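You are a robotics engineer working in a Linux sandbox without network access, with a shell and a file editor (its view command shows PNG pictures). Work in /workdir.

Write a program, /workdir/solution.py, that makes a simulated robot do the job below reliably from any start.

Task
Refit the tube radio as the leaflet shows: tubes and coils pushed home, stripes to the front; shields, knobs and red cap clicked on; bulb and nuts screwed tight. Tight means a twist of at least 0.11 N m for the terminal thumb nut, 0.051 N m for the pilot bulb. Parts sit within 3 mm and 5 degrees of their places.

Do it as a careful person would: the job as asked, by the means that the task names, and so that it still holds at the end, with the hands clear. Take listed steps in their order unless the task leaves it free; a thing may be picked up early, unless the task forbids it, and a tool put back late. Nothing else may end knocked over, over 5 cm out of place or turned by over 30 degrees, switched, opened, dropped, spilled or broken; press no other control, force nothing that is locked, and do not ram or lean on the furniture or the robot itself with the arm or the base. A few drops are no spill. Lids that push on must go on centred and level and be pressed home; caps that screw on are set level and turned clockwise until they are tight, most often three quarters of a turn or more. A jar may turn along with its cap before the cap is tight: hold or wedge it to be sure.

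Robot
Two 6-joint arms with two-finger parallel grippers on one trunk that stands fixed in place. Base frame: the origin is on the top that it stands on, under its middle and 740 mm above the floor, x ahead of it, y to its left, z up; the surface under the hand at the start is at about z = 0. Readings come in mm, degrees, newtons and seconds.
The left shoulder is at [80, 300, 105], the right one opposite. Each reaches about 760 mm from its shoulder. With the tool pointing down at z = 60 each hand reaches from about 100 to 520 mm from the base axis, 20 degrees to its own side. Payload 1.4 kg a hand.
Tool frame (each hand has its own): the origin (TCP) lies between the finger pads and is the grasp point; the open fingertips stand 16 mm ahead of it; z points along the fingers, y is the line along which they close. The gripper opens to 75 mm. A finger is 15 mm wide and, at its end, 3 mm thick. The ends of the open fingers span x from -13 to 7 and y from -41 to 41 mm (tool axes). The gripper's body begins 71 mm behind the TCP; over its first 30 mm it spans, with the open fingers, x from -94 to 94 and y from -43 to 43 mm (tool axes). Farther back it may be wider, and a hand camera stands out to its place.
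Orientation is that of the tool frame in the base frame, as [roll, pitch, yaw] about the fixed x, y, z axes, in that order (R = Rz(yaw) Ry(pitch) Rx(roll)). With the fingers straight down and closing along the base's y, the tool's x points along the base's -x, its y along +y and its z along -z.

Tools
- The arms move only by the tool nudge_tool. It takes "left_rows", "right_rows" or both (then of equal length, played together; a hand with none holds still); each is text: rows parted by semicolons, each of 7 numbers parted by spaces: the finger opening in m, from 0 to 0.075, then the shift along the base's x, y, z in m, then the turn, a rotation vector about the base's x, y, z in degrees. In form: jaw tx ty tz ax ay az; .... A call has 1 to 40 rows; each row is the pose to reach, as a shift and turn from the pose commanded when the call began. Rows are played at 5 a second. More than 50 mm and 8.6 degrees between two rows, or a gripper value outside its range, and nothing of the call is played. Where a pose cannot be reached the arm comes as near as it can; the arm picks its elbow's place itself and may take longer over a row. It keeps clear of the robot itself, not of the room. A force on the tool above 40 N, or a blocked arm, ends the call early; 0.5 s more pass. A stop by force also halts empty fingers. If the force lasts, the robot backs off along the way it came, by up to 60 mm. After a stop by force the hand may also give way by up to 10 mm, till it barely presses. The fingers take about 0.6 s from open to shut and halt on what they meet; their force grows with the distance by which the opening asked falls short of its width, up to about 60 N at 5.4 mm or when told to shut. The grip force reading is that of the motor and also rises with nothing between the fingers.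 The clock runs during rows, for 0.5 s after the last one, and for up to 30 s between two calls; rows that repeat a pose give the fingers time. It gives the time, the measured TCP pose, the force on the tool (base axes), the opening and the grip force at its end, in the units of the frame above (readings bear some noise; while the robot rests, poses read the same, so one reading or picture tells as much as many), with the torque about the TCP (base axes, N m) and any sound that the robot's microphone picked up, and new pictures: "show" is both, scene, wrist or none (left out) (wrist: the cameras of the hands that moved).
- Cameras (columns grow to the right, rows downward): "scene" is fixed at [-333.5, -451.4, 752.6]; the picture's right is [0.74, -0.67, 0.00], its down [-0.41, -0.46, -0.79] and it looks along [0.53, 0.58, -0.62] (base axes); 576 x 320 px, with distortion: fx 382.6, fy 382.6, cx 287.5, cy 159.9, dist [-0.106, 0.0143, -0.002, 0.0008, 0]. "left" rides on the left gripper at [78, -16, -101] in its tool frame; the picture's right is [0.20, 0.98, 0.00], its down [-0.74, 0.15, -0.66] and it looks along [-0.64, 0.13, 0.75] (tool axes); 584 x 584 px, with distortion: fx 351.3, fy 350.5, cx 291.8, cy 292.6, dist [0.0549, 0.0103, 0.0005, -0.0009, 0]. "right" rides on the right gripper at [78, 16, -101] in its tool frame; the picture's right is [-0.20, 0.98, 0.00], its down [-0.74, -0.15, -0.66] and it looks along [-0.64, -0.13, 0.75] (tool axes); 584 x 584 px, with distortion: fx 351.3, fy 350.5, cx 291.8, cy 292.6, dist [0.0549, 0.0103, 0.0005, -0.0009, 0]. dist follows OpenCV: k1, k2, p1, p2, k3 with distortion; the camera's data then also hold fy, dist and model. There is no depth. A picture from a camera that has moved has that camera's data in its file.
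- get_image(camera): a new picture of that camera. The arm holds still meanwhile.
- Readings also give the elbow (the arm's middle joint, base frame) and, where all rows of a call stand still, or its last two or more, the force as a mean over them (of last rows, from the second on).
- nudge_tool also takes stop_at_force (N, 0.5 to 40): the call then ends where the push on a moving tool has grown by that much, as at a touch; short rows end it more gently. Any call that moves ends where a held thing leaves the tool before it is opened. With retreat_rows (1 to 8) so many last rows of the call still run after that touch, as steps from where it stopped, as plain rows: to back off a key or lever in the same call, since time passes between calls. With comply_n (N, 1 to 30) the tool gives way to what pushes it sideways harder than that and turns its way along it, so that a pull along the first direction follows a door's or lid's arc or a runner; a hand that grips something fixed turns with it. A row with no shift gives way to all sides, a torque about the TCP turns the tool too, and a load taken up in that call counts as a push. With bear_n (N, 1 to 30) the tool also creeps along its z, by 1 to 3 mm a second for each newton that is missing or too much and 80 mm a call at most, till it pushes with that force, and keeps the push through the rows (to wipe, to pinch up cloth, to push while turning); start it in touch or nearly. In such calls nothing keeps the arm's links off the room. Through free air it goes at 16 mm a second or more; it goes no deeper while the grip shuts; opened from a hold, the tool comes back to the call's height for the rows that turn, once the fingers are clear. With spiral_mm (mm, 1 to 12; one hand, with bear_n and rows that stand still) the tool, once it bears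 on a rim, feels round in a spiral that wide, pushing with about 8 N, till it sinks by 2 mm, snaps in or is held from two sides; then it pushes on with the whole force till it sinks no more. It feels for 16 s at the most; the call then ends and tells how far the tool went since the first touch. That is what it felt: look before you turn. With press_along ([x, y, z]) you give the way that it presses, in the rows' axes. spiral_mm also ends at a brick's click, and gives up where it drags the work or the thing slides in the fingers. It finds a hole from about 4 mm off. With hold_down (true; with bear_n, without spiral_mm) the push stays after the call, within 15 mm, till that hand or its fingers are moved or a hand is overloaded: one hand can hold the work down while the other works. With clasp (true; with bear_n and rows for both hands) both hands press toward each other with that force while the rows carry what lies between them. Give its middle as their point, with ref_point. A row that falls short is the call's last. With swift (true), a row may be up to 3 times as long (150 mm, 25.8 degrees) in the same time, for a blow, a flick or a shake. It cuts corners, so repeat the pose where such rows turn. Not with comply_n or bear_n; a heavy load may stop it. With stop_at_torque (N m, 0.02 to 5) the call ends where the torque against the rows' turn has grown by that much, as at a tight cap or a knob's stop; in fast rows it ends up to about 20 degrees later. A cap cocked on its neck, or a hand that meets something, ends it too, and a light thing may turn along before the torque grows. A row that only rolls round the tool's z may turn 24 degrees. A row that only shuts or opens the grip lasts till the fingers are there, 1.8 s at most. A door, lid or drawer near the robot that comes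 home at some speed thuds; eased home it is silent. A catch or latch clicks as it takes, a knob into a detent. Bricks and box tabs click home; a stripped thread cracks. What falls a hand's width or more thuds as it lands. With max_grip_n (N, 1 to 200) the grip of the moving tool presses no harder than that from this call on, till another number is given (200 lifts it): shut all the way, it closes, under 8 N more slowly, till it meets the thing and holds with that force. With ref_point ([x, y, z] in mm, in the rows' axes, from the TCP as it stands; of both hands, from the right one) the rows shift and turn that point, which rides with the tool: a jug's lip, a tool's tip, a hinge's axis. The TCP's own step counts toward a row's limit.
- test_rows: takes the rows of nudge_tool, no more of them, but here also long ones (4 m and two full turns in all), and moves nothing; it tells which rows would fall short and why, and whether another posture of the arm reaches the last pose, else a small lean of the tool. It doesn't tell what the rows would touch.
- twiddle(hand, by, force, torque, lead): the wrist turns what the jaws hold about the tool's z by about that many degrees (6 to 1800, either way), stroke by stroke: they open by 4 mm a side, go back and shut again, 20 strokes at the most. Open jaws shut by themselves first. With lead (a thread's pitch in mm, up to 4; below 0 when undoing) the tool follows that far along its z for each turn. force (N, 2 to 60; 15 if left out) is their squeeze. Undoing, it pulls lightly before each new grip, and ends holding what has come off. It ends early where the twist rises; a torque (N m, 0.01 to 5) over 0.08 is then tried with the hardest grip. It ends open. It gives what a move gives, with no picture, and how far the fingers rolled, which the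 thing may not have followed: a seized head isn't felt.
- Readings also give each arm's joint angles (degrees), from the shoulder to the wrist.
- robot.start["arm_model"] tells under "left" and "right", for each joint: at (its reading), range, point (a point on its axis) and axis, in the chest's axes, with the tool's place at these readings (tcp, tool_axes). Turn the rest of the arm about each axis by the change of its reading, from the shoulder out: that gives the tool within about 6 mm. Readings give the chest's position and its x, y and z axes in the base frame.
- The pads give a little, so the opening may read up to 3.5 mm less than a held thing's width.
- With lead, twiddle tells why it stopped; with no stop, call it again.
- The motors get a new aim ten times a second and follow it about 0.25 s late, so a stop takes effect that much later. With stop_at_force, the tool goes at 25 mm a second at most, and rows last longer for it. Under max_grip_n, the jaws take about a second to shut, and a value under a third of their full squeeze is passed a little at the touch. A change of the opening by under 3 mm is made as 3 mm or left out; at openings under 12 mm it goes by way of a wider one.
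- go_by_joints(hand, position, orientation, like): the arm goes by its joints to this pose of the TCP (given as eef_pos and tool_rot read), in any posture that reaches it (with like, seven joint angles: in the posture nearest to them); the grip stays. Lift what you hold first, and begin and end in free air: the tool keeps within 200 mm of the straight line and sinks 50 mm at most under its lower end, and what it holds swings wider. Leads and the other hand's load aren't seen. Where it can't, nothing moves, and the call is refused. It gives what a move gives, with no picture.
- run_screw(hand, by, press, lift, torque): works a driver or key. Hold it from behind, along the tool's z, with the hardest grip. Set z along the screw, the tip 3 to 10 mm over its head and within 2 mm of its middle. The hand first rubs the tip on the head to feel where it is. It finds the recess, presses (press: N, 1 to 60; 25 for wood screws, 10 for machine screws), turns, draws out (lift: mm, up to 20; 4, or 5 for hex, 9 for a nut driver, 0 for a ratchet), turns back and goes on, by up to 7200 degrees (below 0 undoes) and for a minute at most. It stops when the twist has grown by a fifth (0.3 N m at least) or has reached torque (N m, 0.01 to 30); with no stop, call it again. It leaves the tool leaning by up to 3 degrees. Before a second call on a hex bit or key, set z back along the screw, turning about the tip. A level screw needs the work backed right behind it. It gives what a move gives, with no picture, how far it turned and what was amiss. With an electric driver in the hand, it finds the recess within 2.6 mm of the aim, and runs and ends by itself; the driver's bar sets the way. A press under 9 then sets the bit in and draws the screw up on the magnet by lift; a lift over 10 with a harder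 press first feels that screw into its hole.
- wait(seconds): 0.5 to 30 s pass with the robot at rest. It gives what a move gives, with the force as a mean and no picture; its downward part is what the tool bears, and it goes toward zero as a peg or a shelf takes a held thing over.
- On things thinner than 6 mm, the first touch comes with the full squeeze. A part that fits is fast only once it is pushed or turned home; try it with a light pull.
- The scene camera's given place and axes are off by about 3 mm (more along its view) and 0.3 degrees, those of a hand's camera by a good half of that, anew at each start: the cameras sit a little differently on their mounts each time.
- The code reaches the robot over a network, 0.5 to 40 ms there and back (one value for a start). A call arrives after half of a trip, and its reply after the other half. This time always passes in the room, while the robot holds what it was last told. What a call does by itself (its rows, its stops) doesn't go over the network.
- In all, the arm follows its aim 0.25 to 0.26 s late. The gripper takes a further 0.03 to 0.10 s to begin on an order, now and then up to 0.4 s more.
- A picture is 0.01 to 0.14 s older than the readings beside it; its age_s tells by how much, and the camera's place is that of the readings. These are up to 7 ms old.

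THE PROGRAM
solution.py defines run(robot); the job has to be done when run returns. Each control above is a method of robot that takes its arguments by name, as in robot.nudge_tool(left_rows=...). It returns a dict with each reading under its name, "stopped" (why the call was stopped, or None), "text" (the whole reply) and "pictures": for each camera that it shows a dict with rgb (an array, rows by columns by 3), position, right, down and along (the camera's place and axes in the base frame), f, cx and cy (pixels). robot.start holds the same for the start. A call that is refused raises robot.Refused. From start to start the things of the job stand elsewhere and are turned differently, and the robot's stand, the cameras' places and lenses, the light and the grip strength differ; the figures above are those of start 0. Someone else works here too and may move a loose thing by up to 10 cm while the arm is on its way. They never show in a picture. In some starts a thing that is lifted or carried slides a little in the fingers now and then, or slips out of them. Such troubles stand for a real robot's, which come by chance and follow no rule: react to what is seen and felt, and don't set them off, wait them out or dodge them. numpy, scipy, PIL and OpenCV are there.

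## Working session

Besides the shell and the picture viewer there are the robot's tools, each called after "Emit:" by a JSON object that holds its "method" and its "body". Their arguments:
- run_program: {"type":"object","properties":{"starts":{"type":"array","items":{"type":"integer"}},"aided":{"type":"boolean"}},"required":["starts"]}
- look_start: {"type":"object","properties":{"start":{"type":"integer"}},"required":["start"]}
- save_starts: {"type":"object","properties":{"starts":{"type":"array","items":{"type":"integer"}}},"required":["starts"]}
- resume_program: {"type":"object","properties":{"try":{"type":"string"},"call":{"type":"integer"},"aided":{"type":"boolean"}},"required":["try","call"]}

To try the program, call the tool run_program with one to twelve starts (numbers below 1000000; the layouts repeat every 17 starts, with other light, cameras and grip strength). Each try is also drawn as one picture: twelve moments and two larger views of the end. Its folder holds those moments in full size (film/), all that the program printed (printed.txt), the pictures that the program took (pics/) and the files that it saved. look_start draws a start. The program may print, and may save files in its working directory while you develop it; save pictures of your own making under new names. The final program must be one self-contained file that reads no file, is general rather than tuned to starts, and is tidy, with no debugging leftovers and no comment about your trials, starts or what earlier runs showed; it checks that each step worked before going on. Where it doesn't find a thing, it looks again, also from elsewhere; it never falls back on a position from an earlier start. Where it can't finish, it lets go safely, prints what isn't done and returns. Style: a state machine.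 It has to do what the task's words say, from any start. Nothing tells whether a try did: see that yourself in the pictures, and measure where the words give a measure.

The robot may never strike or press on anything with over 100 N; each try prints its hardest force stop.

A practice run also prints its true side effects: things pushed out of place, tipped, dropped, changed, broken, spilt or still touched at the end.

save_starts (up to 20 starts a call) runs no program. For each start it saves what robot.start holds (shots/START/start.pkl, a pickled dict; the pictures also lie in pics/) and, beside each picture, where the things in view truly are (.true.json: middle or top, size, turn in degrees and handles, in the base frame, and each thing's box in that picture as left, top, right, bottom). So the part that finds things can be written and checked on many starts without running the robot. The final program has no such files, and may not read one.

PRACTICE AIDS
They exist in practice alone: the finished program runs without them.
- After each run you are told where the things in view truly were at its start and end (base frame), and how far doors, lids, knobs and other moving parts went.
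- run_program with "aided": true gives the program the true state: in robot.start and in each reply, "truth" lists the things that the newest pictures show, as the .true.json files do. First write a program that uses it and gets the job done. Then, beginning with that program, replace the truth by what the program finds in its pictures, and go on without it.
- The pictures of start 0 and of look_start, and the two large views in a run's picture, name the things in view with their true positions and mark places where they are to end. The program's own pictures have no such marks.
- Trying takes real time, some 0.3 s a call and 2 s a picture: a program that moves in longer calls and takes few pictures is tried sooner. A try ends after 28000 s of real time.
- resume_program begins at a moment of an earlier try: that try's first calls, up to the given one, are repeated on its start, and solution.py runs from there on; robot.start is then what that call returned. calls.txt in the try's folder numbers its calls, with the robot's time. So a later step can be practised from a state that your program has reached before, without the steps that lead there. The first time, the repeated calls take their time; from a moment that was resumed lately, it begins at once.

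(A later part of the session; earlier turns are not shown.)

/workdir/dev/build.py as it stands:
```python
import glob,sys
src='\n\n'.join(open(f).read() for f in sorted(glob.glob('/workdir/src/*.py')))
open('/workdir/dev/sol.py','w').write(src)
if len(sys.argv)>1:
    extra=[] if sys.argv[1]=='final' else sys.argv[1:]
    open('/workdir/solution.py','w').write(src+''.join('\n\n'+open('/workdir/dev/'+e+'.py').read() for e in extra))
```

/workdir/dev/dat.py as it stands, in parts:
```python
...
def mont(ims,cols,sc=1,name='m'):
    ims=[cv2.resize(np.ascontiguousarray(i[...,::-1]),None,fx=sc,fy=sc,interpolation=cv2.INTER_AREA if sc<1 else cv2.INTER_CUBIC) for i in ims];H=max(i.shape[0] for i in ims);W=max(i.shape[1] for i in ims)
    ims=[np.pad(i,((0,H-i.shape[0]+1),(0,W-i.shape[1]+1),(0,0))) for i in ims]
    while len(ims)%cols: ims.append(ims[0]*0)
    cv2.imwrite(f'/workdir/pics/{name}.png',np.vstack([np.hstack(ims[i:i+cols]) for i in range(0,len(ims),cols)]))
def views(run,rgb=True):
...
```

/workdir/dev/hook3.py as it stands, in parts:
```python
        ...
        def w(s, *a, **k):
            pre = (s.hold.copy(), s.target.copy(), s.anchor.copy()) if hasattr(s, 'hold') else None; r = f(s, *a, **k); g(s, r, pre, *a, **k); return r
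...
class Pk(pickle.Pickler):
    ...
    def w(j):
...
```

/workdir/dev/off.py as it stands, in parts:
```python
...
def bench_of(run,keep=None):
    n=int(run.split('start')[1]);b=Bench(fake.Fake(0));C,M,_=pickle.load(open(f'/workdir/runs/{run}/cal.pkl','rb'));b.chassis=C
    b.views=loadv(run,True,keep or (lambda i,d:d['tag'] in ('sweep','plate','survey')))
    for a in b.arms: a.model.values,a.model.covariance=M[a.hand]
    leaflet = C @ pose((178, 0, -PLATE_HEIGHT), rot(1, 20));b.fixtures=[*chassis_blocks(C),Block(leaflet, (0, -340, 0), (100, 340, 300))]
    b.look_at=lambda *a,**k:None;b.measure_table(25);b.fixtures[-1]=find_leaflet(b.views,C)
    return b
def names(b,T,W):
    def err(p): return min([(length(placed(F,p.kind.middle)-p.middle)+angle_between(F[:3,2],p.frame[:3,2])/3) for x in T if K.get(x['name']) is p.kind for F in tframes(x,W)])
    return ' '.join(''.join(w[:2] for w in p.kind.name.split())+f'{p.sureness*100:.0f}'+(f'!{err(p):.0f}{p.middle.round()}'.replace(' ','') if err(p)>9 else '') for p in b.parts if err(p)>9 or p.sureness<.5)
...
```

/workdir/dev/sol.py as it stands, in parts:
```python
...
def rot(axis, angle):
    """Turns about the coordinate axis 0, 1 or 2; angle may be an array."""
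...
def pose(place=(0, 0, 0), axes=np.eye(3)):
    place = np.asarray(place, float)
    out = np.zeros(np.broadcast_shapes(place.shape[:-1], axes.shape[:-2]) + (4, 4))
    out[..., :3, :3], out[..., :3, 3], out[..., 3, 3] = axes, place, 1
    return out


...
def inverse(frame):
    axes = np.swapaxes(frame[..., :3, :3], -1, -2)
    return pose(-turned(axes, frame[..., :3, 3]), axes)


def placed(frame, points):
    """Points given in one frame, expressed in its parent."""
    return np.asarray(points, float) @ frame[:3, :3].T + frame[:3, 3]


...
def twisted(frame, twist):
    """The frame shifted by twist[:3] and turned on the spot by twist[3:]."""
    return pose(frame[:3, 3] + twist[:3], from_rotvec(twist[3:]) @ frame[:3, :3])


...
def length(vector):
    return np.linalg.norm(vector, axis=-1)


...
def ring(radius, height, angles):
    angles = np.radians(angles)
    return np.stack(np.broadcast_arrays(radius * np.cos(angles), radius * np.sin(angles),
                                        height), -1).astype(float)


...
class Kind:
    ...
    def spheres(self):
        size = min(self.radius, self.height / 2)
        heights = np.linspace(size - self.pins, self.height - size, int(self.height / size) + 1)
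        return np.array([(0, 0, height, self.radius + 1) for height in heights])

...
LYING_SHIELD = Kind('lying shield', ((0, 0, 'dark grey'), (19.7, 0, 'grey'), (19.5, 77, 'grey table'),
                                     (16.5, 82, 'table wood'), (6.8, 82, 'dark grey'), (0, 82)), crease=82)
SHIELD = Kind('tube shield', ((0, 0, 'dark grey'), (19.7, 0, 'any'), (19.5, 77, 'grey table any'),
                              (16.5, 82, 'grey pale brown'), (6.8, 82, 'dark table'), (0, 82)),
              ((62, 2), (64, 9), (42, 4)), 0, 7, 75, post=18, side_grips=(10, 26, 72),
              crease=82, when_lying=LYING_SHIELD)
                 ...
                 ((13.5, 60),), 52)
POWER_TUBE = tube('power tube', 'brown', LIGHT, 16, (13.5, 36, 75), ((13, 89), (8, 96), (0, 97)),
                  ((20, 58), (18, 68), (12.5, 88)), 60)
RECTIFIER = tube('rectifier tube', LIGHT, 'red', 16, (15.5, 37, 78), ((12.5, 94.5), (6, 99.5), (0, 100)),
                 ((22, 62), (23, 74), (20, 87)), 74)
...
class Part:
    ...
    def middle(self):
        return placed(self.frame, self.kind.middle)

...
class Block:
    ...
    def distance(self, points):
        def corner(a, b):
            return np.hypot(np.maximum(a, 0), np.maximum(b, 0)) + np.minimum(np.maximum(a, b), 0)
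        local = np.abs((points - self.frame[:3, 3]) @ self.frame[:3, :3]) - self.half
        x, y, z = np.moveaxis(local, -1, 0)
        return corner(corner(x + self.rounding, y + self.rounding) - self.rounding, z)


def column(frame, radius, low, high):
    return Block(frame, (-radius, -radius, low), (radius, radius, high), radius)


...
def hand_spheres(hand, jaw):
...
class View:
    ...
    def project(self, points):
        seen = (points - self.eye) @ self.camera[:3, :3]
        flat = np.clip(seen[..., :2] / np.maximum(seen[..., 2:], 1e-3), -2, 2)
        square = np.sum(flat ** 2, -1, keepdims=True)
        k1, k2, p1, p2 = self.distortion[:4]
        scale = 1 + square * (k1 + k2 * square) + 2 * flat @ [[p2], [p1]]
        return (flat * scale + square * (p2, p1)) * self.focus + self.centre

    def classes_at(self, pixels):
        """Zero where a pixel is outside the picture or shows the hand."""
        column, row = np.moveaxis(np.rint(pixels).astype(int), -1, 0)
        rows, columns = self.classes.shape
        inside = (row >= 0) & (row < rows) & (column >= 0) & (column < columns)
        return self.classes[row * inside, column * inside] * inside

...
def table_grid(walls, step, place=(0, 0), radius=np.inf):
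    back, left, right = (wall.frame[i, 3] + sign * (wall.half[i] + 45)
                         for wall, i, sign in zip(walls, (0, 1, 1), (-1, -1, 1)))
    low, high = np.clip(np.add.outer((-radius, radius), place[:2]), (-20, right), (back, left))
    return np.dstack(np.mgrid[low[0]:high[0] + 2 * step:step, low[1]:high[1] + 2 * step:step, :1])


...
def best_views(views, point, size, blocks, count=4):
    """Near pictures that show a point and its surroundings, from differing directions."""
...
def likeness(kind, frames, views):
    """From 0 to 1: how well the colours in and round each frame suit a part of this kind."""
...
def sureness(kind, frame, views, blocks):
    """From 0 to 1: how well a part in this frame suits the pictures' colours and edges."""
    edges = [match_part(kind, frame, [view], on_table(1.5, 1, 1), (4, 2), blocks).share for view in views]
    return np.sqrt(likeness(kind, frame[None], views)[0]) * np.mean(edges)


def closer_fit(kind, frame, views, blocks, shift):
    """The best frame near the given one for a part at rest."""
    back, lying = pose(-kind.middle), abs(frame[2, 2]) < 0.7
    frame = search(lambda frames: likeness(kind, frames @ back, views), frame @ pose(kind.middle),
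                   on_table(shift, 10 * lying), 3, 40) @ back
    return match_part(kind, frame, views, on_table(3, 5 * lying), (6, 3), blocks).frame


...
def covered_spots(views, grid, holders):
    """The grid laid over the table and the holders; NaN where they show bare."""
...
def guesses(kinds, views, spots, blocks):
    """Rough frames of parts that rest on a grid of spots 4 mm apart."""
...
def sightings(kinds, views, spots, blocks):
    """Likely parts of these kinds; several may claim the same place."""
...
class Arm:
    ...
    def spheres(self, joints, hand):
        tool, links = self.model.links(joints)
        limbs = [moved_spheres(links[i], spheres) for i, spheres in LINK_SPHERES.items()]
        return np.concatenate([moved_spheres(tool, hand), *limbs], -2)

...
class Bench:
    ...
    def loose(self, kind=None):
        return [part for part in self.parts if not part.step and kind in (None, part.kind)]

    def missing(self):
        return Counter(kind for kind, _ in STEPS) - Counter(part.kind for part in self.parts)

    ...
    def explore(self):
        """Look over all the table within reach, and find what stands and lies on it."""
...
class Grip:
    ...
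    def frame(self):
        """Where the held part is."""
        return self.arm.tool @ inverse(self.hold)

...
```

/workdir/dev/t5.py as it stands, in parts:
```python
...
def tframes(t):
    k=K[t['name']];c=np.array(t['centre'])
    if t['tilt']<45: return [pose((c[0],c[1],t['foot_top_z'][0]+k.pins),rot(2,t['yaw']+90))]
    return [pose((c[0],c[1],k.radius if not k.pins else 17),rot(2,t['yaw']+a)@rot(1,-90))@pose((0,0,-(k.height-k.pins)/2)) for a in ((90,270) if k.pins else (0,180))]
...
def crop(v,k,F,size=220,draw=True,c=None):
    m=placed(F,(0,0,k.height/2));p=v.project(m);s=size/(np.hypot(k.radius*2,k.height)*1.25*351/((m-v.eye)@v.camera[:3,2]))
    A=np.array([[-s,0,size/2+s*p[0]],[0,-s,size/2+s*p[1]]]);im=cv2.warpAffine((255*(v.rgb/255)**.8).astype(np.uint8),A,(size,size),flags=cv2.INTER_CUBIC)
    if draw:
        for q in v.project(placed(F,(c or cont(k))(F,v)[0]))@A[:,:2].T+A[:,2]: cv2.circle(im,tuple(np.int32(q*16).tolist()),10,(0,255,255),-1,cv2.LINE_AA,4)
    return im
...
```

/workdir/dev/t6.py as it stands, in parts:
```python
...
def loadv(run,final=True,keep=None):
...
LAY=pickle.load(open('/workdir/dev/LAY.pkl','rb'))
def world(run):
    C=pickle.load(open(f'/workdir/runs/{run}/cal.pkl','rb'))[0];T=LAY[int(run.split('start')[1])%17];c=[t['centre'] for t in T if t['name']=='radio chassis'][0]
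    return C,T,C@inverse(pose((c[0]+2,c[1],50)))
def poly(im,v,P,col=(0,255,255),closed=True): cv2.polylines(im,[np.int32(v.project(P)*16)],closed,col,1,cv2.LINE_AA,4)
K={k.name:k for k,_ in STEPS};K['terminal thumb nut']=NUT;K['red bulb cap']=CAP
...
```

View /workdir/pics/vw.png

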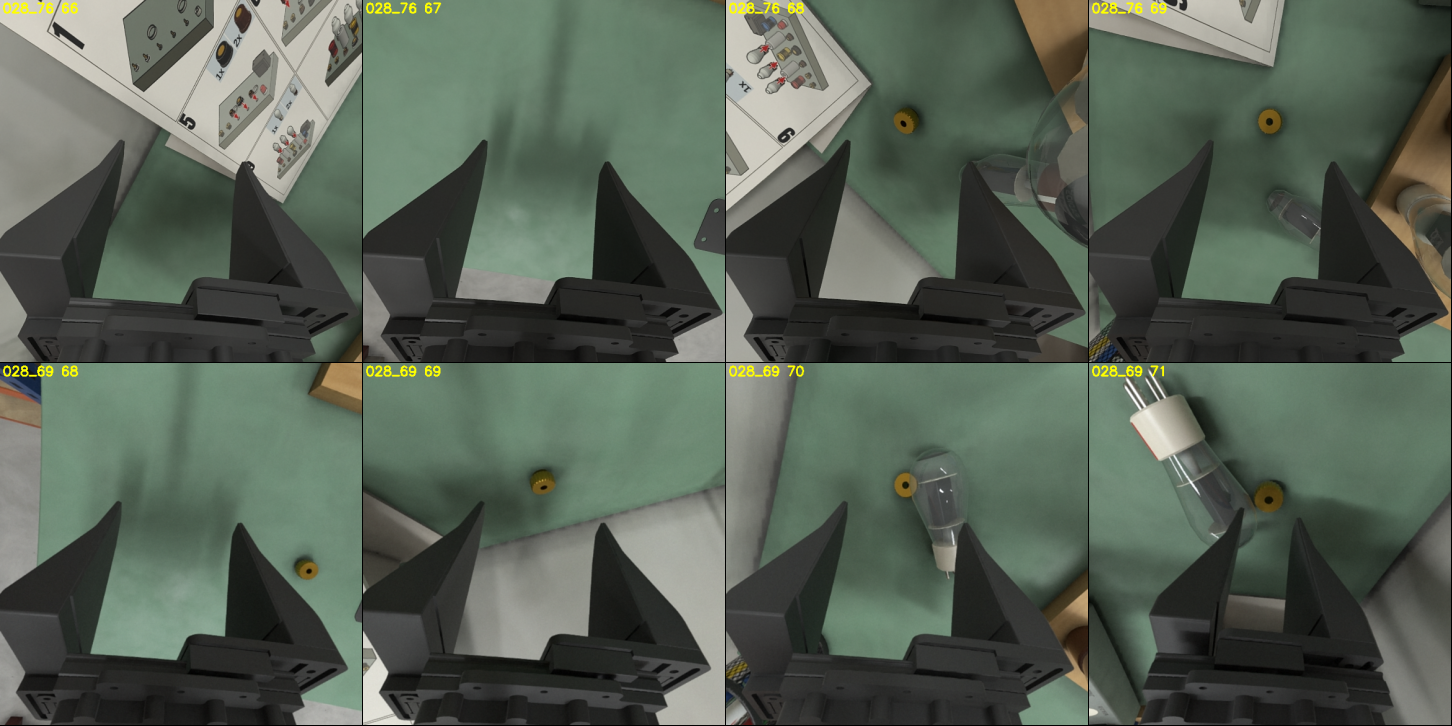

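```bash
cd /workdir/dev; export OMP_NUM_THREADS=1 OPENBLAS_NUM_THREADS=1; python build.py; cat > m1.py <<'E'
from off import *
for n,T in enumerate(LAY if isinstance(LAY,list) else LAY.values()):
    o=[]
    for h in [t for t in T if 'holder' in t['name']]:
        F=pose(h['centre'],rot(2,h['yaw']));o.append(h['name'][:4]+str(h['size']))
        for t in T:
            if K.get(t['name']) and K[t['name']].pins:
                p=placed(inverse(F),t['centre'])
                if length(p[:2])<110 and t['tilt']<20:o.append(t['name'][:3]+str(p[:2].round().astype(int).tolist()).replace(' ',''))
    print(n,*o)
print([ (t['name'],t['size']) for t in T if t['name'] not in K])
ims=[]
for run,name in (('028_start76','power tube'),('028_start69','rectifier tube')):
    C,T,W=world(run);b=bench_of(run);b.explore();k=K[name];print(run,[x.name for x in b.missing()],names(b,T,W))
    blocks=b.blocks(None,*b.loose())
    for t in T:
        if t['name']==name:
            F=tframes(t,W)[0];g=table_grid(b.walls,4,F[:3,3],20);s=covered_spots(b.views,g,b.holders);print(F[:3,3],np.isfinite(s[...,0]).sum(),s.shape)
            V=best_views(b.views,placed(F,k.middle),k.radius,blocks);print([v.number for v in V],likeness(k,F[None],V),sureness(k,F,V,blocks),[(round(a,2),f[:3,3].round(),round(f[2,2],1)) for a,_,f in guesses([k],b.views,s,blocks)])
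            ims+=[crop(v,k,F,220) for v in V]
mont(ims,6,name='m1')
E
python m1.py
```

```text
0 coil[230.0, 64.0, 20.0] red[-25,0] yel[35,-1] blu[-85,0] tube[210.0, 130.0, 20.0] sli[-34,-36] pow[-70,35] pow[70,35] sli[35,-35] rec[0,34]
1 tube[210.0, 130.0, 20.0] sli[-35,-35] sli[35,-35] pow[-71,35] pow[69,36] rec[0,35] coil[230.0, 64.0, 20.0] red[-25,0] blu[-85,0]
2 coil[230.0, 64.0, 20.0] red[-25,0] blu[-85,0] tube[210.0, 130.0, 20.0] sli[-34,-35] pow[-70,35] pow[70,35] rec[1,36] sli[35,-34]
3 tube[210.0, 130.0, 20.0] sli[-34,-36] sli[36,-35] pow[-70,34] pow[70,36] rec[0,35] coil[230.0, 64.0, 20.0] red[-25,1] yel[35,0] blu[-85,1]
4
5 tube[210.0, 130.0, 20.0] sli[-36,-35] sli[34,-36] pow[-70,35] pow[70,34] rec[-1,35] coil[230.0, 64.0, 20.0] blu[-85,1] red[-25,0] yel[35,0]
6 tube[210.0, 130.0, 20.0] sli[-35,-36] sli[35,-35] pow[-71,35] pow[70,35] rec[0,35]
7
8
9
10 coil[230.0, 64.0, 20.0] red[-25,-1] yel[35,0] blu[-85,-1] tube[210.0, 130.0, 20.0] sli[36,-35] pow[70,35] rec[0,35] sli[-35,-36] pow[-70,34]
11
12 coil[230.0, 64.0, 20.0] red[-25,1] yel[35,0] blu[-85,1] tube[210.0, 130.0, 20.0] sli[-34,-35] sli[36,-35] pow[-70,34] pow[70,36] rec[0,35]
13 coil[230.0, 64.0, 20.0] red[-25,-1] yel[35,0] blu[-85,0] tube[210.0, 130.0, 20.0] sli[-36,-35] pow[-70,36] rec[1,35] sli[35,-35] pow[70,35]
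14 tube[210.0, 130.0, 20.0] sli[-35,-35] sli[35,-35] pow[-70,35] pow[69,36] rec[0,36] coil[230.0, 64.0, 20.0] red[-25,0] yel[35,0]
15 coil[230.0, 64.0, 20.0] red[-25,0] blu[-85,0] tube[210.0, 130.0, 20.0] sli[-35,-35] sli[35,-35] pow[-69,36] pow[71,34] rec[1,35]
16 coil[230.0, 64.0, 20.0] red[-24,0] yel[35,0] blu[-85,1] tube[210.0, 130.0, 20.0] sli[-36,-35] sli[35,-35] pow[-70,36] pow[70,35] rec[0,35]
[('radio chassis', [360.0, 210.0, 106.0]), ('coil holder', [230.0, 64.0, 20.0]), ('leaflet', [420.0, 193.0, 265.0]), ('speaker', [88.0, 95.0, 160.0]), ('tube holder', [210.0, 130.0, 20.0]), ('fuse bin', [150.0, 235.0, 125.0])]
028_start76 [] tush50
[392. 553.  20.] 110 (12, 12, 3)
[41, 49, 48, 28] [0.6] 0.5301560331587264 [(np.float64(0.58), array([388., 549.,  20.]), np.float64(1.0)), (np.float64(0.23), array([396., 582.,  36.]), np.float64(0.1))]
[379. 414.  20.] 119 (12, 12, 3)
[48, 58, 49, 9] [0.8] 0.6497478167541384 [(np.float64(0.76), array([383., 410.,  20.]), np.float64(1.0)), (np.float64(0.18), array([403., 397.,  36.]), np.float64(0.1))]
028_start69 [] tush48 pibu44!435[654.-64.8.]
[343. 397.  20.] 126 (12, 12, 3)
[50, 49, 25, 41] [0.7] 0.5186546013059732 [(np.float64(0.62), array([339., 401.,  20.]), np.float64(1.0)), (np.float64(0.48), array([320., 401.,  36.]), np.float64(0.1))]
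```

View /workdir/pics/m1.png

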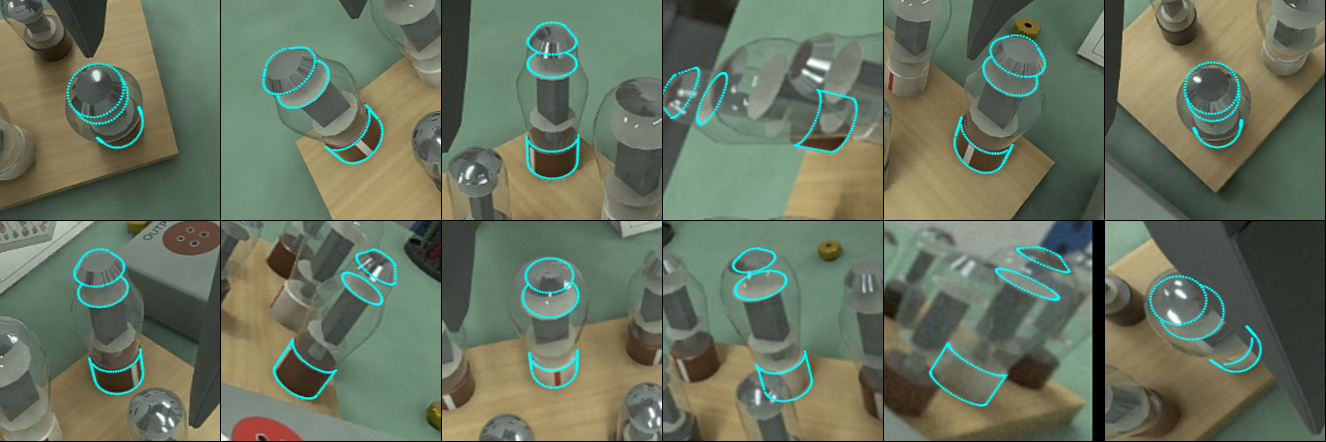

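```bash
cd /workdir; cat src/40_vision.py
```

```text
# ---------------------------------------------------------------------------------- pictures

def camera_pose(data):
    axes = np.array([data['right'], data['down'], data['along']], float).T
    return pose(data['position'], Rotation.from_matrix(axes).as_matrix())


def white_balance(pictures):
    """Gains that give the table its usual green in one camera's pictures."""
    pixels = np.concatenate([rgb[::4, ::4].reshape(-1, 3) for rgb in pictures]).astype(float)
    red, green, blue = pixels.T
    table = (green ** 2 > 1.3 * red * blue) & (green > np.maximum(red, blue)) & (green > 50)
    return TABLE_GREEN / np.median(pixels[table], 0) if table.sum() > 200 else np.ones(3)


class View:
    """A picture of a hand camera, with the colour classes of all that the hand leaves free."""

    def __init__(self, data, model, joints, width, gains):
        self.model, self.joints, self.width = model, joints, width
        self.focus, self.centre = np.array([data['f'], data['fy']]), np.array([data['cx'], data['cy']])
        self.distortion, self.rgb = data['dist'], data['rgb']
        self.place()
        self.classify(gains)

    def place(self):
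        self.camera = self.model.tool(self.joints) @ self.model.mount()
        self.eye = self.camera[:3, 3]

    def classify(self, gains):
        smooth = cv2.GaussianBlur(self.rgb.astype(np.float32), (0, 0), 0.7) * np.float32(gains)
        hsv = cv2.cvtColor(smooth, cv2.COLOR_RGB2HSV)
        hsv[..., 0] = (hsv[..., 0] + 60) % 360 - 60
        self.classes = np.full(hsv.shape[:2], bits('any'), np.uint16)
        for name, ranges in COLOURS.items():
            self.classes[cv2.inRange(hsv, *np.array(ranges, float).T.copy()) > 0] |= bits(name)
        hulls = [list(itertools.product((-95, 10), (-70, 70), (-90, -58)))]
        for side in (-1, 1):
            hulls.append([(x, side * (self.width / 2 + y), depth) for depth in (16, -22, -38, -52, -68)
                          for x in finger_section(depth)[:2] for y in (0, finger_section(depth)[2])])
        for hull in hulls:
            seen = placed(inverse(self.model.mount()), hull)
            corners = cv2.convexHull(np.int32(seen[:, :2] / seen[:, 2:] * self.focus + self.centre))
            cv2.fillConvexPoly(self.classes, corners, 0)
            cv2.polylines(self.classes, [corners], True, 0, 5)

    def project(self, points):
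        seen = (points - self.eye) @ self.camera[:3, :3]
        flat = np.clip(seen[..., :2] / np.maximum(seen[..., 2:], 1e-3), -2, 2)
        square = np.sum(flat ** 2, -1, keepdims=True)
        k1, k2, p1, p2 = self.distortion[:4]
        scale = 1 + square * (k1 + k2 * square) + 2 * flat @ [[p2], [p1]]
        return (flat * scale + square * (p2, p1)) * self.focus + self.centre

    def classes_at(self, pixels):
        """Zero where a pixel is outside the picture or shows the hand."""
        column, row = np.moveaxis(np.rint(pixels).astype(int), -1, 0)
        rows, columns = self.classes.shape
        inside = (row >= 0) & (row < rows) & (column >= 0) & (column < columns)
        return self.classes[row * inside, column * inside] * inside

    def sees(self, points, blocks):
        seen = self.classes_at(self.project(points)) > 0
        seen[seen] = in_sight(points[seen], self.eye, blocks)
        return seen

    def edges(self, frame, contour, reach):
        """Seek the edge across each contour point, up to reach pixels away.

        Gives how each point moves with a twist of the frame and with the contour's growth, how
        far off its edge is, and how sure that edge is.
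        """
        points, tangents, outward, inner, outer = contour
        points = placed(frame, points)
        pixels = self.project(points)
        slope = np.stack([self.project(points + step) - pixels for step in np.eye(3) / 100], -1) * 100
        normal = unit(turned(slope @ frame[:3, :3], tangents))[:, ::-1] * (1, -1)
        normal *= np.sign(np.sum(normal * turned(slope @ frame[:3, :3], outward), -1))[:, None]
        offsets = np.arange(-reach - 2.5, reach + 2.6, 0.5)
        across = np.float32(pixels[:, None] + offsets[:, None] * normal[:, None])
        colours = cv2.remap(self.rgb, across, None, cv2.INTER_CUBIC).astype(float)
        classes = self.classes_at(across)
        step = length(colours[:, 7:-3] + colours[:, 6:-4] - colours[:, 4:-6] - colours[:, 3:-7])
        before, after = classes[:, :-10], classes[:, 10:]
        fits = (before & inner[:, None] > 0) * 0.7 + 0.3
        fits *= ((after & outer[:, None] > 0) & (after & inner[:, None] == 0)) * 0.5 + 0.5
        peaks = (step >= np.roll(step, 1, 1)) & (step >= np.roll(step, -1, 1))
        peaks[:, [0, -1]] = False
        sure = peaks * fits * step / (step + 30) * (before > 0) * (after > 0)
        best = np.argmax(sure * (1 - 0.3 * np.abs(offsets[5:-5]) / reach), 1)
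        low, top, high = (step[np.arange(len(best)), (best + i) % step.shape[1]] for i in (-1, 0, 1))
        miss = offsets[best + 5] + 0.25 * (high - low) / np.maximum(2 * top - high - low, 1e-3)
        shift, lever = np.einsum('ni,nij->nj', normal, slope), points - frame[:3, 3]
        change = np.c_[shift, np.radians(np.cross(lever, shift)), np.sum(lever * shift, 1)]
        seen = (classes[:, len(offsets) // 2 - 5] > 0) & (classes[:, len(offsets) // 2 + 5] > 0)
        return change[seen], miss[seen], sure[np.arange(len(best)), best][seen]


def in_sight(points, eyes, blocks):
    """Whether no block stands between points and eyes."""
    shares = np.linspace(0.14, 0.9, 24 if blocks else 1)[:, None] ** 2
    rays = points[..., None, :] + (eyes - points)[..., None, :] * shares
    return clearance(np.insert(rays, 3, 0, -1), blocks, 0.1) > 0


@dataclass
class Match:
    frame: np.ndarray
    covariance: np.ndarray
    found: float  # contour points that have their edge
    share: float  # ... as a share of those in view


def match_edges(views, contour_of, frame, spread, reaches, noise=1.0, start=np.zeros(6)):
    """Move a frame till its contour lies on the edges of the pictures.

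    The columns of spread are the twists by which the frame may be off, one deviation each.
    The contour's size may be a little off too, and blur may swell it.
    """
    spread = np.c_[spread, np.zeros((6, 2))]
    state = np.linalg.lstsq(spread, start, rcond=None)[0]
    for reach in reaches:
        now = twisted(frame, spread @ state)
        contours = [(view, contour_of(now, view)) for view in views]
        edges = [view.edges(now, contour, reach) for view, contour in contours if len(contour[0])]
        if not edges:
            return Match(frame, spread @ spread.T, 0, 0)
        change, miss, sure = (np.concatenate(column) for column in zip(*edges))
        change = np.c_[change[:, :6] @ spread[:, :-2], 0.012 * change[:, 6], np.full(len(miss), 0.5)]
        step, state[-2:] = np.zeros_like(state), 0
        for scale in np.geomspace(reach, max(0.9, reach / 4), 5):
            weight = sure / (1 + ((miss - change @ step) / scale) ** 2) ** 2 / noise ** 2
            normal = change.T * weight @ change + np.eye(len(state))
            step = np.linalg.solve(normal, change.T @ (weight * miss) - state)
        state = state + step
    found = np.sum(np.minimum(1, 2.5 * sure) * (np.abs(miss - change @ step) < 1.2))
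    return Match(twisted(frame, spread @ state), spread @ np.linalg.solve(normal, spread.T),
                 found, found / max(len(miss), 1))


def agreement(view, points, colours):
    """For each point: 1 if it shows one of its colours, -1 if another, 0 if it is not seen."""
    classes = view.classes_at(view.project(points))
    return (classes & colours > 0) * 2.0 - (classes > 0)


def search(score, frame, spread, rounds=4, count=600):
    """The best of many random frames round the given one, closing in round by round."""
    random = np.random.default_rng(0)
    best = np.zeros(spread.shape[1])
    for scale in 1.3 * 0.55 ** np.arange(rounds):
        states = best + scale * random.normal(size=(count, len(best))) * (np.arange(count) > 0)[:, None]
        twists = states @ spread.T
        frames = pose(frame[:3, 3] + twists[:, :3], from_rotvec(twists[:, 3:]) @ frame[:3, :3])
        scores = score(frames) - 0.002 * np.sum(states ** 2, 1)
        best = states[np.argmax(scores)]
    return twisted(frame, spread @ best)
```

```bash
cd /workdir/dev; export OMP_NUM_THREADS=1 OPENBLAS_NUM_THREADS=1; sed -n 20,26p ../runs/028_start76/log.txt | cut -c1-100; sed -n 20,26p ../runs/028_start69/log.txt| cut -c1-100; cat > m2.py <<'E'
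from off import *
import re
ims=[]
for run,name in (('028_start76','power tube'),('028_start69','rectifier tube'),('028_start74','tube shield')):
    L=open(f'/workdir/runs/{run}/log.txt').read();N=int(re.findall(r"\((\d+), '",L[:L.index('stock')])[-1])
    C,T,W=world(run);b=bench_of(run,lambda i,d:i<=N);b.explore();k=K[name];print(run,N,[x.name for x in b.missing()],names(b,T,W))
    blocks=b.blocks(None,*b.loose())
    grid=table_grid(b.walls,4);G=sorted(guesses([k],b.views,covered_spots(b.views,grid,b.holders),blocks),key=lambda g:-g[0])
    print([(round(float(a),2),f[:3,3].round().tolist(),round(float(f[2,2]),1)) for a,_,f in G[:14]])
    for t in T:
        if t['name']==name:
            F=tframes(t,W)[0];g=table_grid(b.walls,4,F[:3,3],20);s=covered_spots(b.views,g,b.holders);print(placed(F,k.middle),np.isfinite(s[...,0]).sum(),s.shape)
            V=best_views(b.views,placed(F,k.middle),k.radius,blocks);print([v.number for v in V],likeness(k,F[None],V),sureness(k,F,V,blocks))
            ims+=[crop(v,k,F,220) for v in V]
    print([(round(float(p.sureness),2),p.middle.round().tolist()) for p in sightings([k],b.views,covered_spots(b.views,grid,b.holders),blocks) if p.sureness>.2])
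mont(ims,6,name='m1')
E
python m2.py
```

```text
   look [80. 70.9 55.] (47, 'left', '[8.5 -3.9 239.5]')
   look [350.5 485.8 35.] (48, 'left', '[-114.9 -101.6 210.9]')
   look [350.5 485.8 35.] (49, 'left', '[-115.7 54.7 227.3]')
   look [335.9 -172.9 35.] (50, 'right', '[-202.7 -131.6 224.]')
   look [335.9 -172.9 35.] (51, 'left', '[-215. 119.4 221.]')
  stock +larkno84 +redcap77 +thunut77 +yelcoi76 +smakno74 +thunut74 +slitub70 +powtub70 +blucoi70 +s
   look [460. 178. 10.] (52, 'left', '[5.8 4.3 242.3]')
   look [80. 70.9 55.] (48, 'left', '[-5.5 23.1 238.4]')
   look [307.4 402.5 35.] (49, 'left', '[-204.4 -136.4 221.]')
   look [307.4 402.5 35.] (50, 'left', '[-105. 35.8 234.4]')
   look [356. -236. 35.] (51, 'right', '[-210.2 -142.6 210.7]')
   look [356. -236. 35.] (52, 'right', '[-220.5 119.7 214.1]')
  stock +larkno77 +yelcoi72 +thunut71 +smakno71 +slitub70 +redcap69 +smakno68 +pilbul65 +redcoi65 +b
   look [394. 76. 10.] (53, 'left', '[6.5 3.7 240.9]')
028_start76 51 ['tube shield'] 
[(0.83, [380.0, 414.0, 20.0], 1.0), (0.81, [700.0, -322.0, 14.0], 1.0), (0.72, [92.0, 430.0, 14.0], 1.0), (0.71, [388.0, 486.0, 20.0], 1.0), (0.7, [708.0, 430.0, 14.0], 1.0), (0.69, [260.0, 838.0, 14.0], 1.0), (0.63, [708.0, -178.0, 14.0], 1.0), (0.62, [708.0, -210.0, 14.0], 1.0), (0.62, [708.0, -154.0, 14.0], 1.0), (0.62, [212.0, 838.0, 14.0], 1.0), (0.61, [708.0, -258.0, 14.0], 1.0), (0.61, [388.0, 550.0, 20.0], 1.0), (0.6, [-20.0, 542.0, 14.0], 1.0), (0.6, [380.0, 422.0, 20.0], 1.0)]
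[392.  553.   61.5] 109 (12, 12, 3)
[41, 49, 48, 28] [0.6] 0.5301560331587264
[379.  414.   61.5] 123 (12, 12, 3)
[48, 49, 9, 26] [0.8] 0.7103510610261763
[(0.7, [379.0, 413.0, 62.0]), (0.33, [387.0, 482.0, 62.0]), (0.52, [392.0, 552.0, 62.0])]
028_start69 52 ['tube shield', 'rectifier tube'] 
[(0.81, [652.0, 370.0, 14.0], 1.0), (0.8, [652.0, -374.0, 14.0], 1.0), (0.76, [652.0, 362.0, 14.0], 1.0), (0.75, [652.0, -406.0, 14.0], 1.0), (0.74, [652.0, 418.0, 14.0], 1.0), (0.73, [652.0, -198.0, 14.0], 1.0), (0.73, [92.0, 402.0, 14.0], 1.0), (0.73, [652.0, -214.0, 14.0], 1.0), (0.66, [660.0, -158.0, 14.0], 1.0), (0.66, [660.0, 514.0, 14.0], 1.0), (0.65, [660.0, 466.0, 14.0], 1.0), (0.62, [92.0, -454.0, 14.0], 1.0), (0.59, [644.0, 562.0, 14.0], 1.0), (0.59, [340.0, 402.0, 20.0], 1.0)]
[343. 397.  63.] 126 (12, 12, 3)
[50, 49, 25, 41] [0.7] 0.5186546013059732
[]
028_start74 49 ['tube shield'] tush46 pibu32
[(0.72, [120.0, -692.0, 20.0], 0.0), (0.7, [720.0, 300.0, 20.0], 0.0), (0.7, [685.0, 296.0, 20.0], 0.0), (0.7, [677.0, -640.0, 20.0], 0.0), (0.69, [677.0, -656.0, 20.0], 0.0), (0.69, [637.0, -600.0, 20.0], 0.0), (0.68, [504.0, -868.0, 20.0], 0.0), (0.68, [637.0, -648.0, 20.0], 0.0), (0.67, [608.0, -740.0, 20.0], 0.0), (0.66, [669.0, 264.0, 20.0], 0.0), (0.66, [292.0, 456.0, 0.0], 1.0), (0.66, [637.0, -592.0, 20.0], 0.0), (0.65, [632.0, 292.0, 20.0], 0.0), (0.65, [472.0, -868.0, 20.0], 0.0)]
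[ 158.  -708.    19.7] 85 (12, 12, 3)
[34] [0.7] 0.6074470574794837
[ 382.  -761.    19.7] 30 (12, 12, 3)
[49] [0.6] 0.5875409205823617
[(0.46, [157.0, -707.0, 20.0])]
```

```bash
cd /workdir/dev; export OMP_NUM_THREADS=1 OPENBLAS_NUM_THREADS=1; grep -n -A22 "def table_walls" ../src/*.py | cut -d- -f3-; cat mk_insp.py ei.py ly.py; cat > m3.py <<'E'
from off import *
run='028_start76';C,T,W=world(run);k=SHIELD
V=loadv(run,False,lambda i,d:i in (217,218,219,220,221,299,300,301))
t=[t for t in T if t['name']=='tube shield' and t['centre'][0]<200][0];F=tframes(t,W)[0];ims=[]
for turn in (0,180):
    G=twisted(F@pose(k.middle),np.r_[np.zeros(5),turn])@pose(-k.middle);G=closer_fit(k,G,V[:3],[],4)
    print(turn,placed(G,k.middle),sureness(k,G,V[:3],[]),[round(float(likeness(k,G[None],[v])[0]),2) for v in V],[round(float(sureness(k,G,[v],[])),2) for v in V])
    if not turn: ims+=[crop(v,LYING_SHIELD,G,300,draw=i<3) for i,v in enumerate(V)]
mont(ims,4,name='m1')
E
python m3.py
```

```text
../src/42_plate.py:59:def table_walls(views, margin):
    """Blocks that begin a margin beyond the green table, and one behind the robot."""
    x, y = np.arange(0, 1200, 10), np.arange(-1400, 1400, 10)
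    spots = np.stack(np.broadcast_arrays(x[:, None], y, 0), -1)
    green = sum(np.maximum(agreement(view, spots, bits('table')), -0.5) for view in views) > 0
    green = ndimage.label(ndimage.binary_opening(green, np.ones((3, 3))))[0]
    sizes = np.bincount(green.ravel())
    green = (green > 0) & (sizes[green] > 250)
    back, (right, left) = x[green.sum(1) > 8][-1], y[green.sum(0) > 8][[0, -1]]
    return [Block(pose(), (back + margin, -2000, -500), (2000, 2000, 1500)),
            Block(pose(), (120, max(left + margin, 420), -500), (2000, 2000, 1500)),
            Block(pose(), (120, -2000, -500), (2000, min(right - margin, -420), 1500)),
            Block(pose(), (-2000, -2000, -500), (-60, 2000, 200))]
# collects inspect/pick views per kind -> insp/<run>.pkl : list of (kind name, tag, believed frame, truth frame(s), [raw views], C, W)
from t6 import *
import re,glob
os.makedirs('insp',exist_ok=True)
for path in sorted(sum([glob.glob(f'/workdir/runs/{p}_start*') for p in sys.argv[1:]],[])):
    run=os.path.basename(path)
    if not os.path.exists(path+'/cal.pkl'): continue
    C,T,W=world(run);D=views(run,False);H=[]
    f=open(path+'/held.pkl','rb')
    try:
        while 1:H.append(pickle.load(f))
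    except EOFError:pass
    H={h[0]:h for h in H};out=[];looks=[];state=''
    for l in open(path+'/log.txt'):
        if re.match(r' [A-Z_]+ ',l): state=l.split()[0];looks=[]
        m=re.match(r'   look .*\((\d+),',l)
        if m: looks.append(int(m[1]))
        m=re.match(r'  (insp|refit) (\d+)',l)
        if m and int(m[2])<len(D):
            n=int(m[2]);_,name,F=H[n];k=K[name];ns=list(looks) if m[1]=='insp' else [n]
            tr=[t for i in ns for t in D[i]['truth'] if K.get(t['name']) is k]
            tr=sorted(tr,key=lambda t:length(placed(W,t['centre'])-placed(F,k.middle)))[:1]
            al={(t['name'],tuple(t['centre'])):t for i in ns for t in D[i]['truth']}
            out.append(dict(run=run,name=name,tag=m[1],F=F,t=tr and tr[0],all=list(al.values()),V=[dict(D[i],truth=None,number=i) for i in ns],C=C,W=W))
    pickle.dump(out,open(f'insp/{run}.pkl','wb'));print(run,len(D),len(out))
from t6 import *
import glob
def mkview(d):
    m=Calibration(d['hand'],d['mount']);m.values=d['values'];p=dict(d['pic'],rgb=cv2.imdecode(d['pic']['png'],1))
    v=View(p,m,d['joints'],d['width'],d['gains']);v.gains=d['gains'];v.number=d['number'];return v
def events(keep):
    for f in sorted(glob.glob('insp/*.pkl')):
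        for e in pickle.load(open(f,'rb')):
            if keep(e):
                e['V']=[mkview(d) for d in e['V']];e['k']=K[e['name']]
                e['B']=chassis_blocks(e['C'])+stand_blocks(e['W'])
                if e['t']: e['T']=min(tframes(e['t'],e['W']),key=lambda G:-G[:3,2]@e['F'][:3,2])
                yield e
from ei import *
R=[];Q=[]
for e in events(lambda e:e['t'] and e['name']==sys.argv[1] and e['t']['tilt']>45):
    k=e['k'];m=placed(e['T'],k.middle);F=shifted(e['F'],(m-placed(e['F'],k.middle))*(1,1,0))
    if length((F-e['F'])[:3,3])>20: continue
    if e['tag']=='insp':
        G=twisted(F@pose(k.middle),np.r_[0,0,0,0,0,180])@pose(-k.middle);X=[closer_fit(k,shifted(x,(2,2,0)),e['V'],e['B'],k.radius/4) for x in (F,G)]
        R.append((length(placed(X[0],k.middle)-m),*[sureness(k,x,e['V'],e['B']) for x in X]))
    else:
        X=match_part(k,shifted(F,(1,-1,0)),e['V'],on_table(2,2,.5),(8,4,2),e['B']);Q.append((length(placed(X.frame,k.middle)-m),X.share))
R=np.array(R);Q=np.array(Q);np.set_printoptions(precision=2)
print('insp rms %.2f'%np.sqrt(np.mean(R[:,0]**2)),'sure min %.2f'%R[:,1].min(),'flip ratio',np.sort(R[:,2]/R[:,1])[-4:],'refit rms %.2f max %.1f share %.2f'%(np.sqrt(np.mean(Q[:,0]**2)),Q[:,0].max(),Q[:,1].mean()))
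0 [ 130.7 -121.1   19.7] 0.43096358394856704 [0.6, 0.61, 0.8, 0.6, 0.65, 0.59, 0.54, 0.55] [0.39, 0.36, 0.5, 0.56, 0.41, 0.33, 0.31, 0.23]
180 [ 130.9 -119.8   19.7] 0.20969470723636488 [0.32, 0.59, 0.44, 0.64, 0.58, 0.61, 0.65, 0.3] [0.16, 0.24, 0.21, 0.42, 0.33, 0.26, 0.19, 0.13]
```

View /workdir/pics/m1.png

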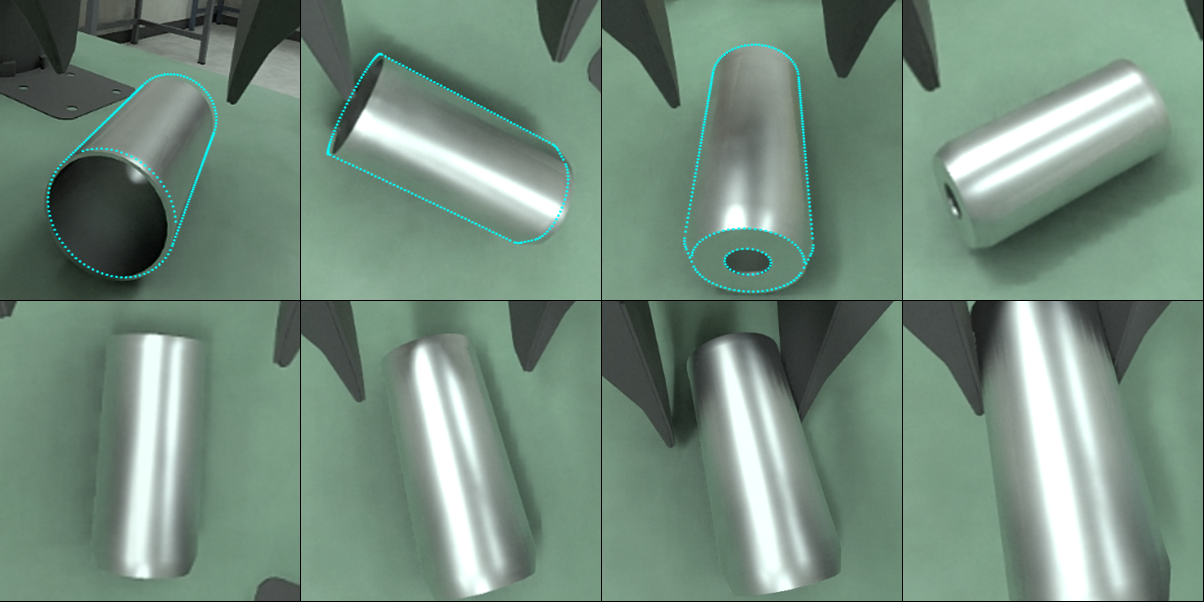

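```bash
cd /workdir/dev; export OMP_NUM_THREADS=1 OPENBLAS_NUM_THREADS=1; cat > m4.py <<'E'
from off import *
ims=[]
for run,cup in (('028_start69',(612,698)),('028_start74',(652,392))):
    C,T,W=world(run);b=bench_of(run,lambda i,d:i<45);D=views(run,False);print(run,C[:2,3],[ (w.frame[:2,3]-np.sign(w.frame[:2,3])*w.half[:2]).round() for w in b.walls])
    c=column(pose((*cup,0)),45,0,150);R=[]
    for i,d in enumerate(D):
        a=[a for a in b.arms if a.hand==d['hand']][0];S=a.spheres(d['joints'],hand_spheres(a.hand,round(d['width'])));g=c.distance(S[:,:3])-S[:,3];R.append((round(g.min()),i,S[np.argmin(g)].round().tolist()))
    print(sorted(R)[:6],[(i,t['name'],t['centre']) for i,d in enumerate(D) for t in d['truth'] if 'pen' in t['name']][:3])
    P=np.array([(*cup,0),(*cup,200)],float)
    V=loadv(run,True,lambda i,d:i<70 or d['tag']=='search');V=[v for v in V if (v.classes_at(v.project(P))>0).all() and length(v.eye-P[0])<700]
    print([v.number for v in V])
    for v in V[:3]+V[-3:]:
        im=np.ascontiguousarray(v.rgb.copy())
        for z in (0,100,185): poly(im,v,ring(55,z,np.arange(0,360,20))+(*cup,0))
        p=v.project(P.mean(0));s=240/(330*351/length(v.eye-P.mean(0)));im=cv2.warpAffine(im,np.array([[s,0,120-s*p[0]],[0,s,120-s*p[1]]]),(240,240));cv2.putText(im,str(v.number),(2,12),0,.45,(255,255,0));ims.append(im)
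mont(ims,6,name='m1')
E
python m4.py; grep -i -E "pen" ../runs/028_start{69,74}/printed.txt | cut -c1-300
```

```text
028_start69 [276.  76.] [array([705.,   0.]), array([120., 785.]), array([ 120., -635.]), array([-60.,   0.])]
[(40, 391, [554.0, 622.0, 120.0, 10.0]), (46, 390, [555.0, 622.0, 176.0, 10.0]), (50, 392, [555.0, 610.0, 155.0, 10.0]), (73, 415, [521.0, 612.0, 172.0, 10.0]), (76, 310, [509.0, 617.0, 132.0, 10.0]), (76, 414, [512.0, 614.0, 137.0, 10.0])] [(277, 'pen', [566.0, 695.0, 75.0]), (296, 'pen', [566.0, 695.0, 75.0]), (297, 'pen', [566.0, 695.0, 75.0])]
[]
028_start74 [ 336. -212.] [array([765.,   0.]), array([120., 495.]), array([ 120., -925.]), array([-60.,   0.])]
[(-31, 257, [652.0, 385.0, 121.0, 2.0]), (69, 258, [593.0, 292.0, 82.0, 2.0]), (125, 42, [498.0, 361.0, 209.0, 2.0]), (126, 241, [496.0, 357.0, 207.0, 2.0]), (127, 41, [524.0, 303.0, 231.0, 10.0]), (128, 240, [523.0, 301.0, 230.0, 10.0])] [(35, 'pencil', [613.0, 376.0, 89.0]), (42, 'pencil', [613.0, 376.0, 89.0]), (234, 'pencil', [613.0, 376.0, 89.0])]
[]Traceback (most recent call last):
  File "/workdir/dev/m4.py", line 16, in <module>
    mont(ims,6,name='m1')
    ~~~~^^^^^^^^^^^^^^^^^
  File "/workdir/dev/dat.py", line 7, in mont
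    ims=[cv2.resize(np.ascontiguousarray(i[...,::-1]),None,fx=sc,fy=sc,interpolation=cv2.INTER_AREA if sc<1 else cv2.INTER_CUBIC) for i in ims];H=max(i.shape[0] for i in ims);W=max(i.shape[1] for i in ims)
                                                                                                                                                  ~~~^^^^^^^^^^^^^^^^^^^^^^^^^
ValueError: max() iterable argument is empty
```

View /workdir/pics/m1.png

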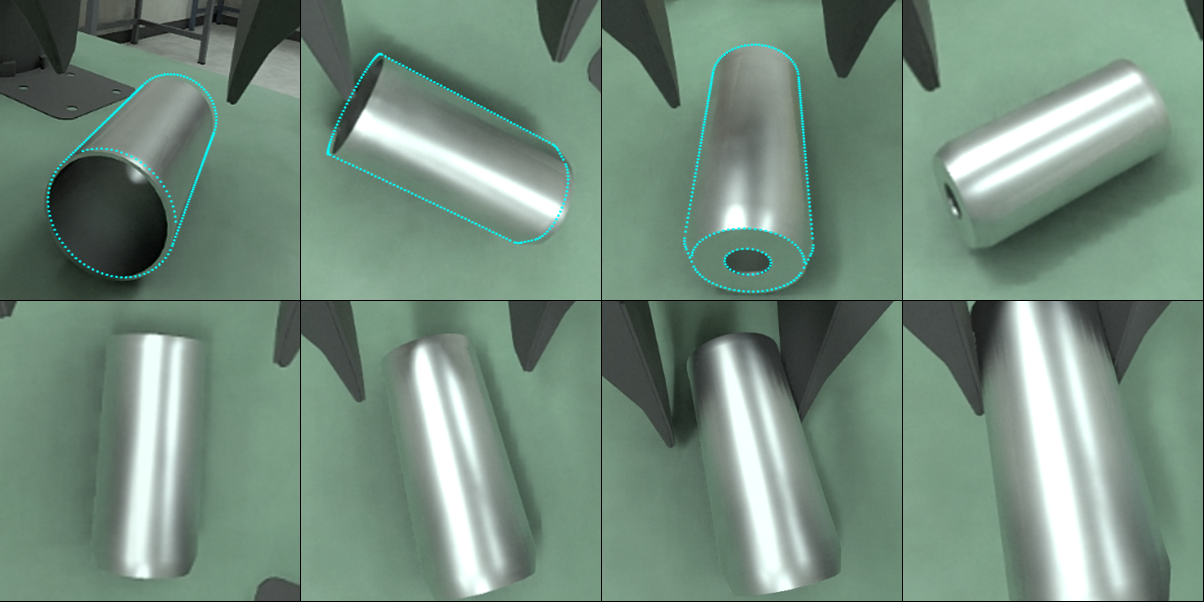

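```bash
cd /workdir/dev; export OMP_NUM_THREADS=1 OPENBLAS_NUM_THREADS=1; ls ../runs | awk -F_ '$1>=22' | while read r; do [ -f ../runs/$r/cal.pkl ] && [ -f ../runs/$r/views00.pkl ] && echo -n "$r:$(( ${r#*start} % 17 )) "; done; df -h /workdir | tail -1
```

```text
026_start55:4 026_start60:9 026_start61:10 026_start62:11 026_start63:12 026_start64:13 026_start65:14 026_start66:15 026_start67:16 026_start70:2 028_start68:0 028_start69:1 028_start71:3 028_start73:5 028_start74:6 028_start75:7 028_start76:8 028_start82:14 028_start84:16 028_start87:2 /dev/vda        252G  7.4G   74G  10% /
```

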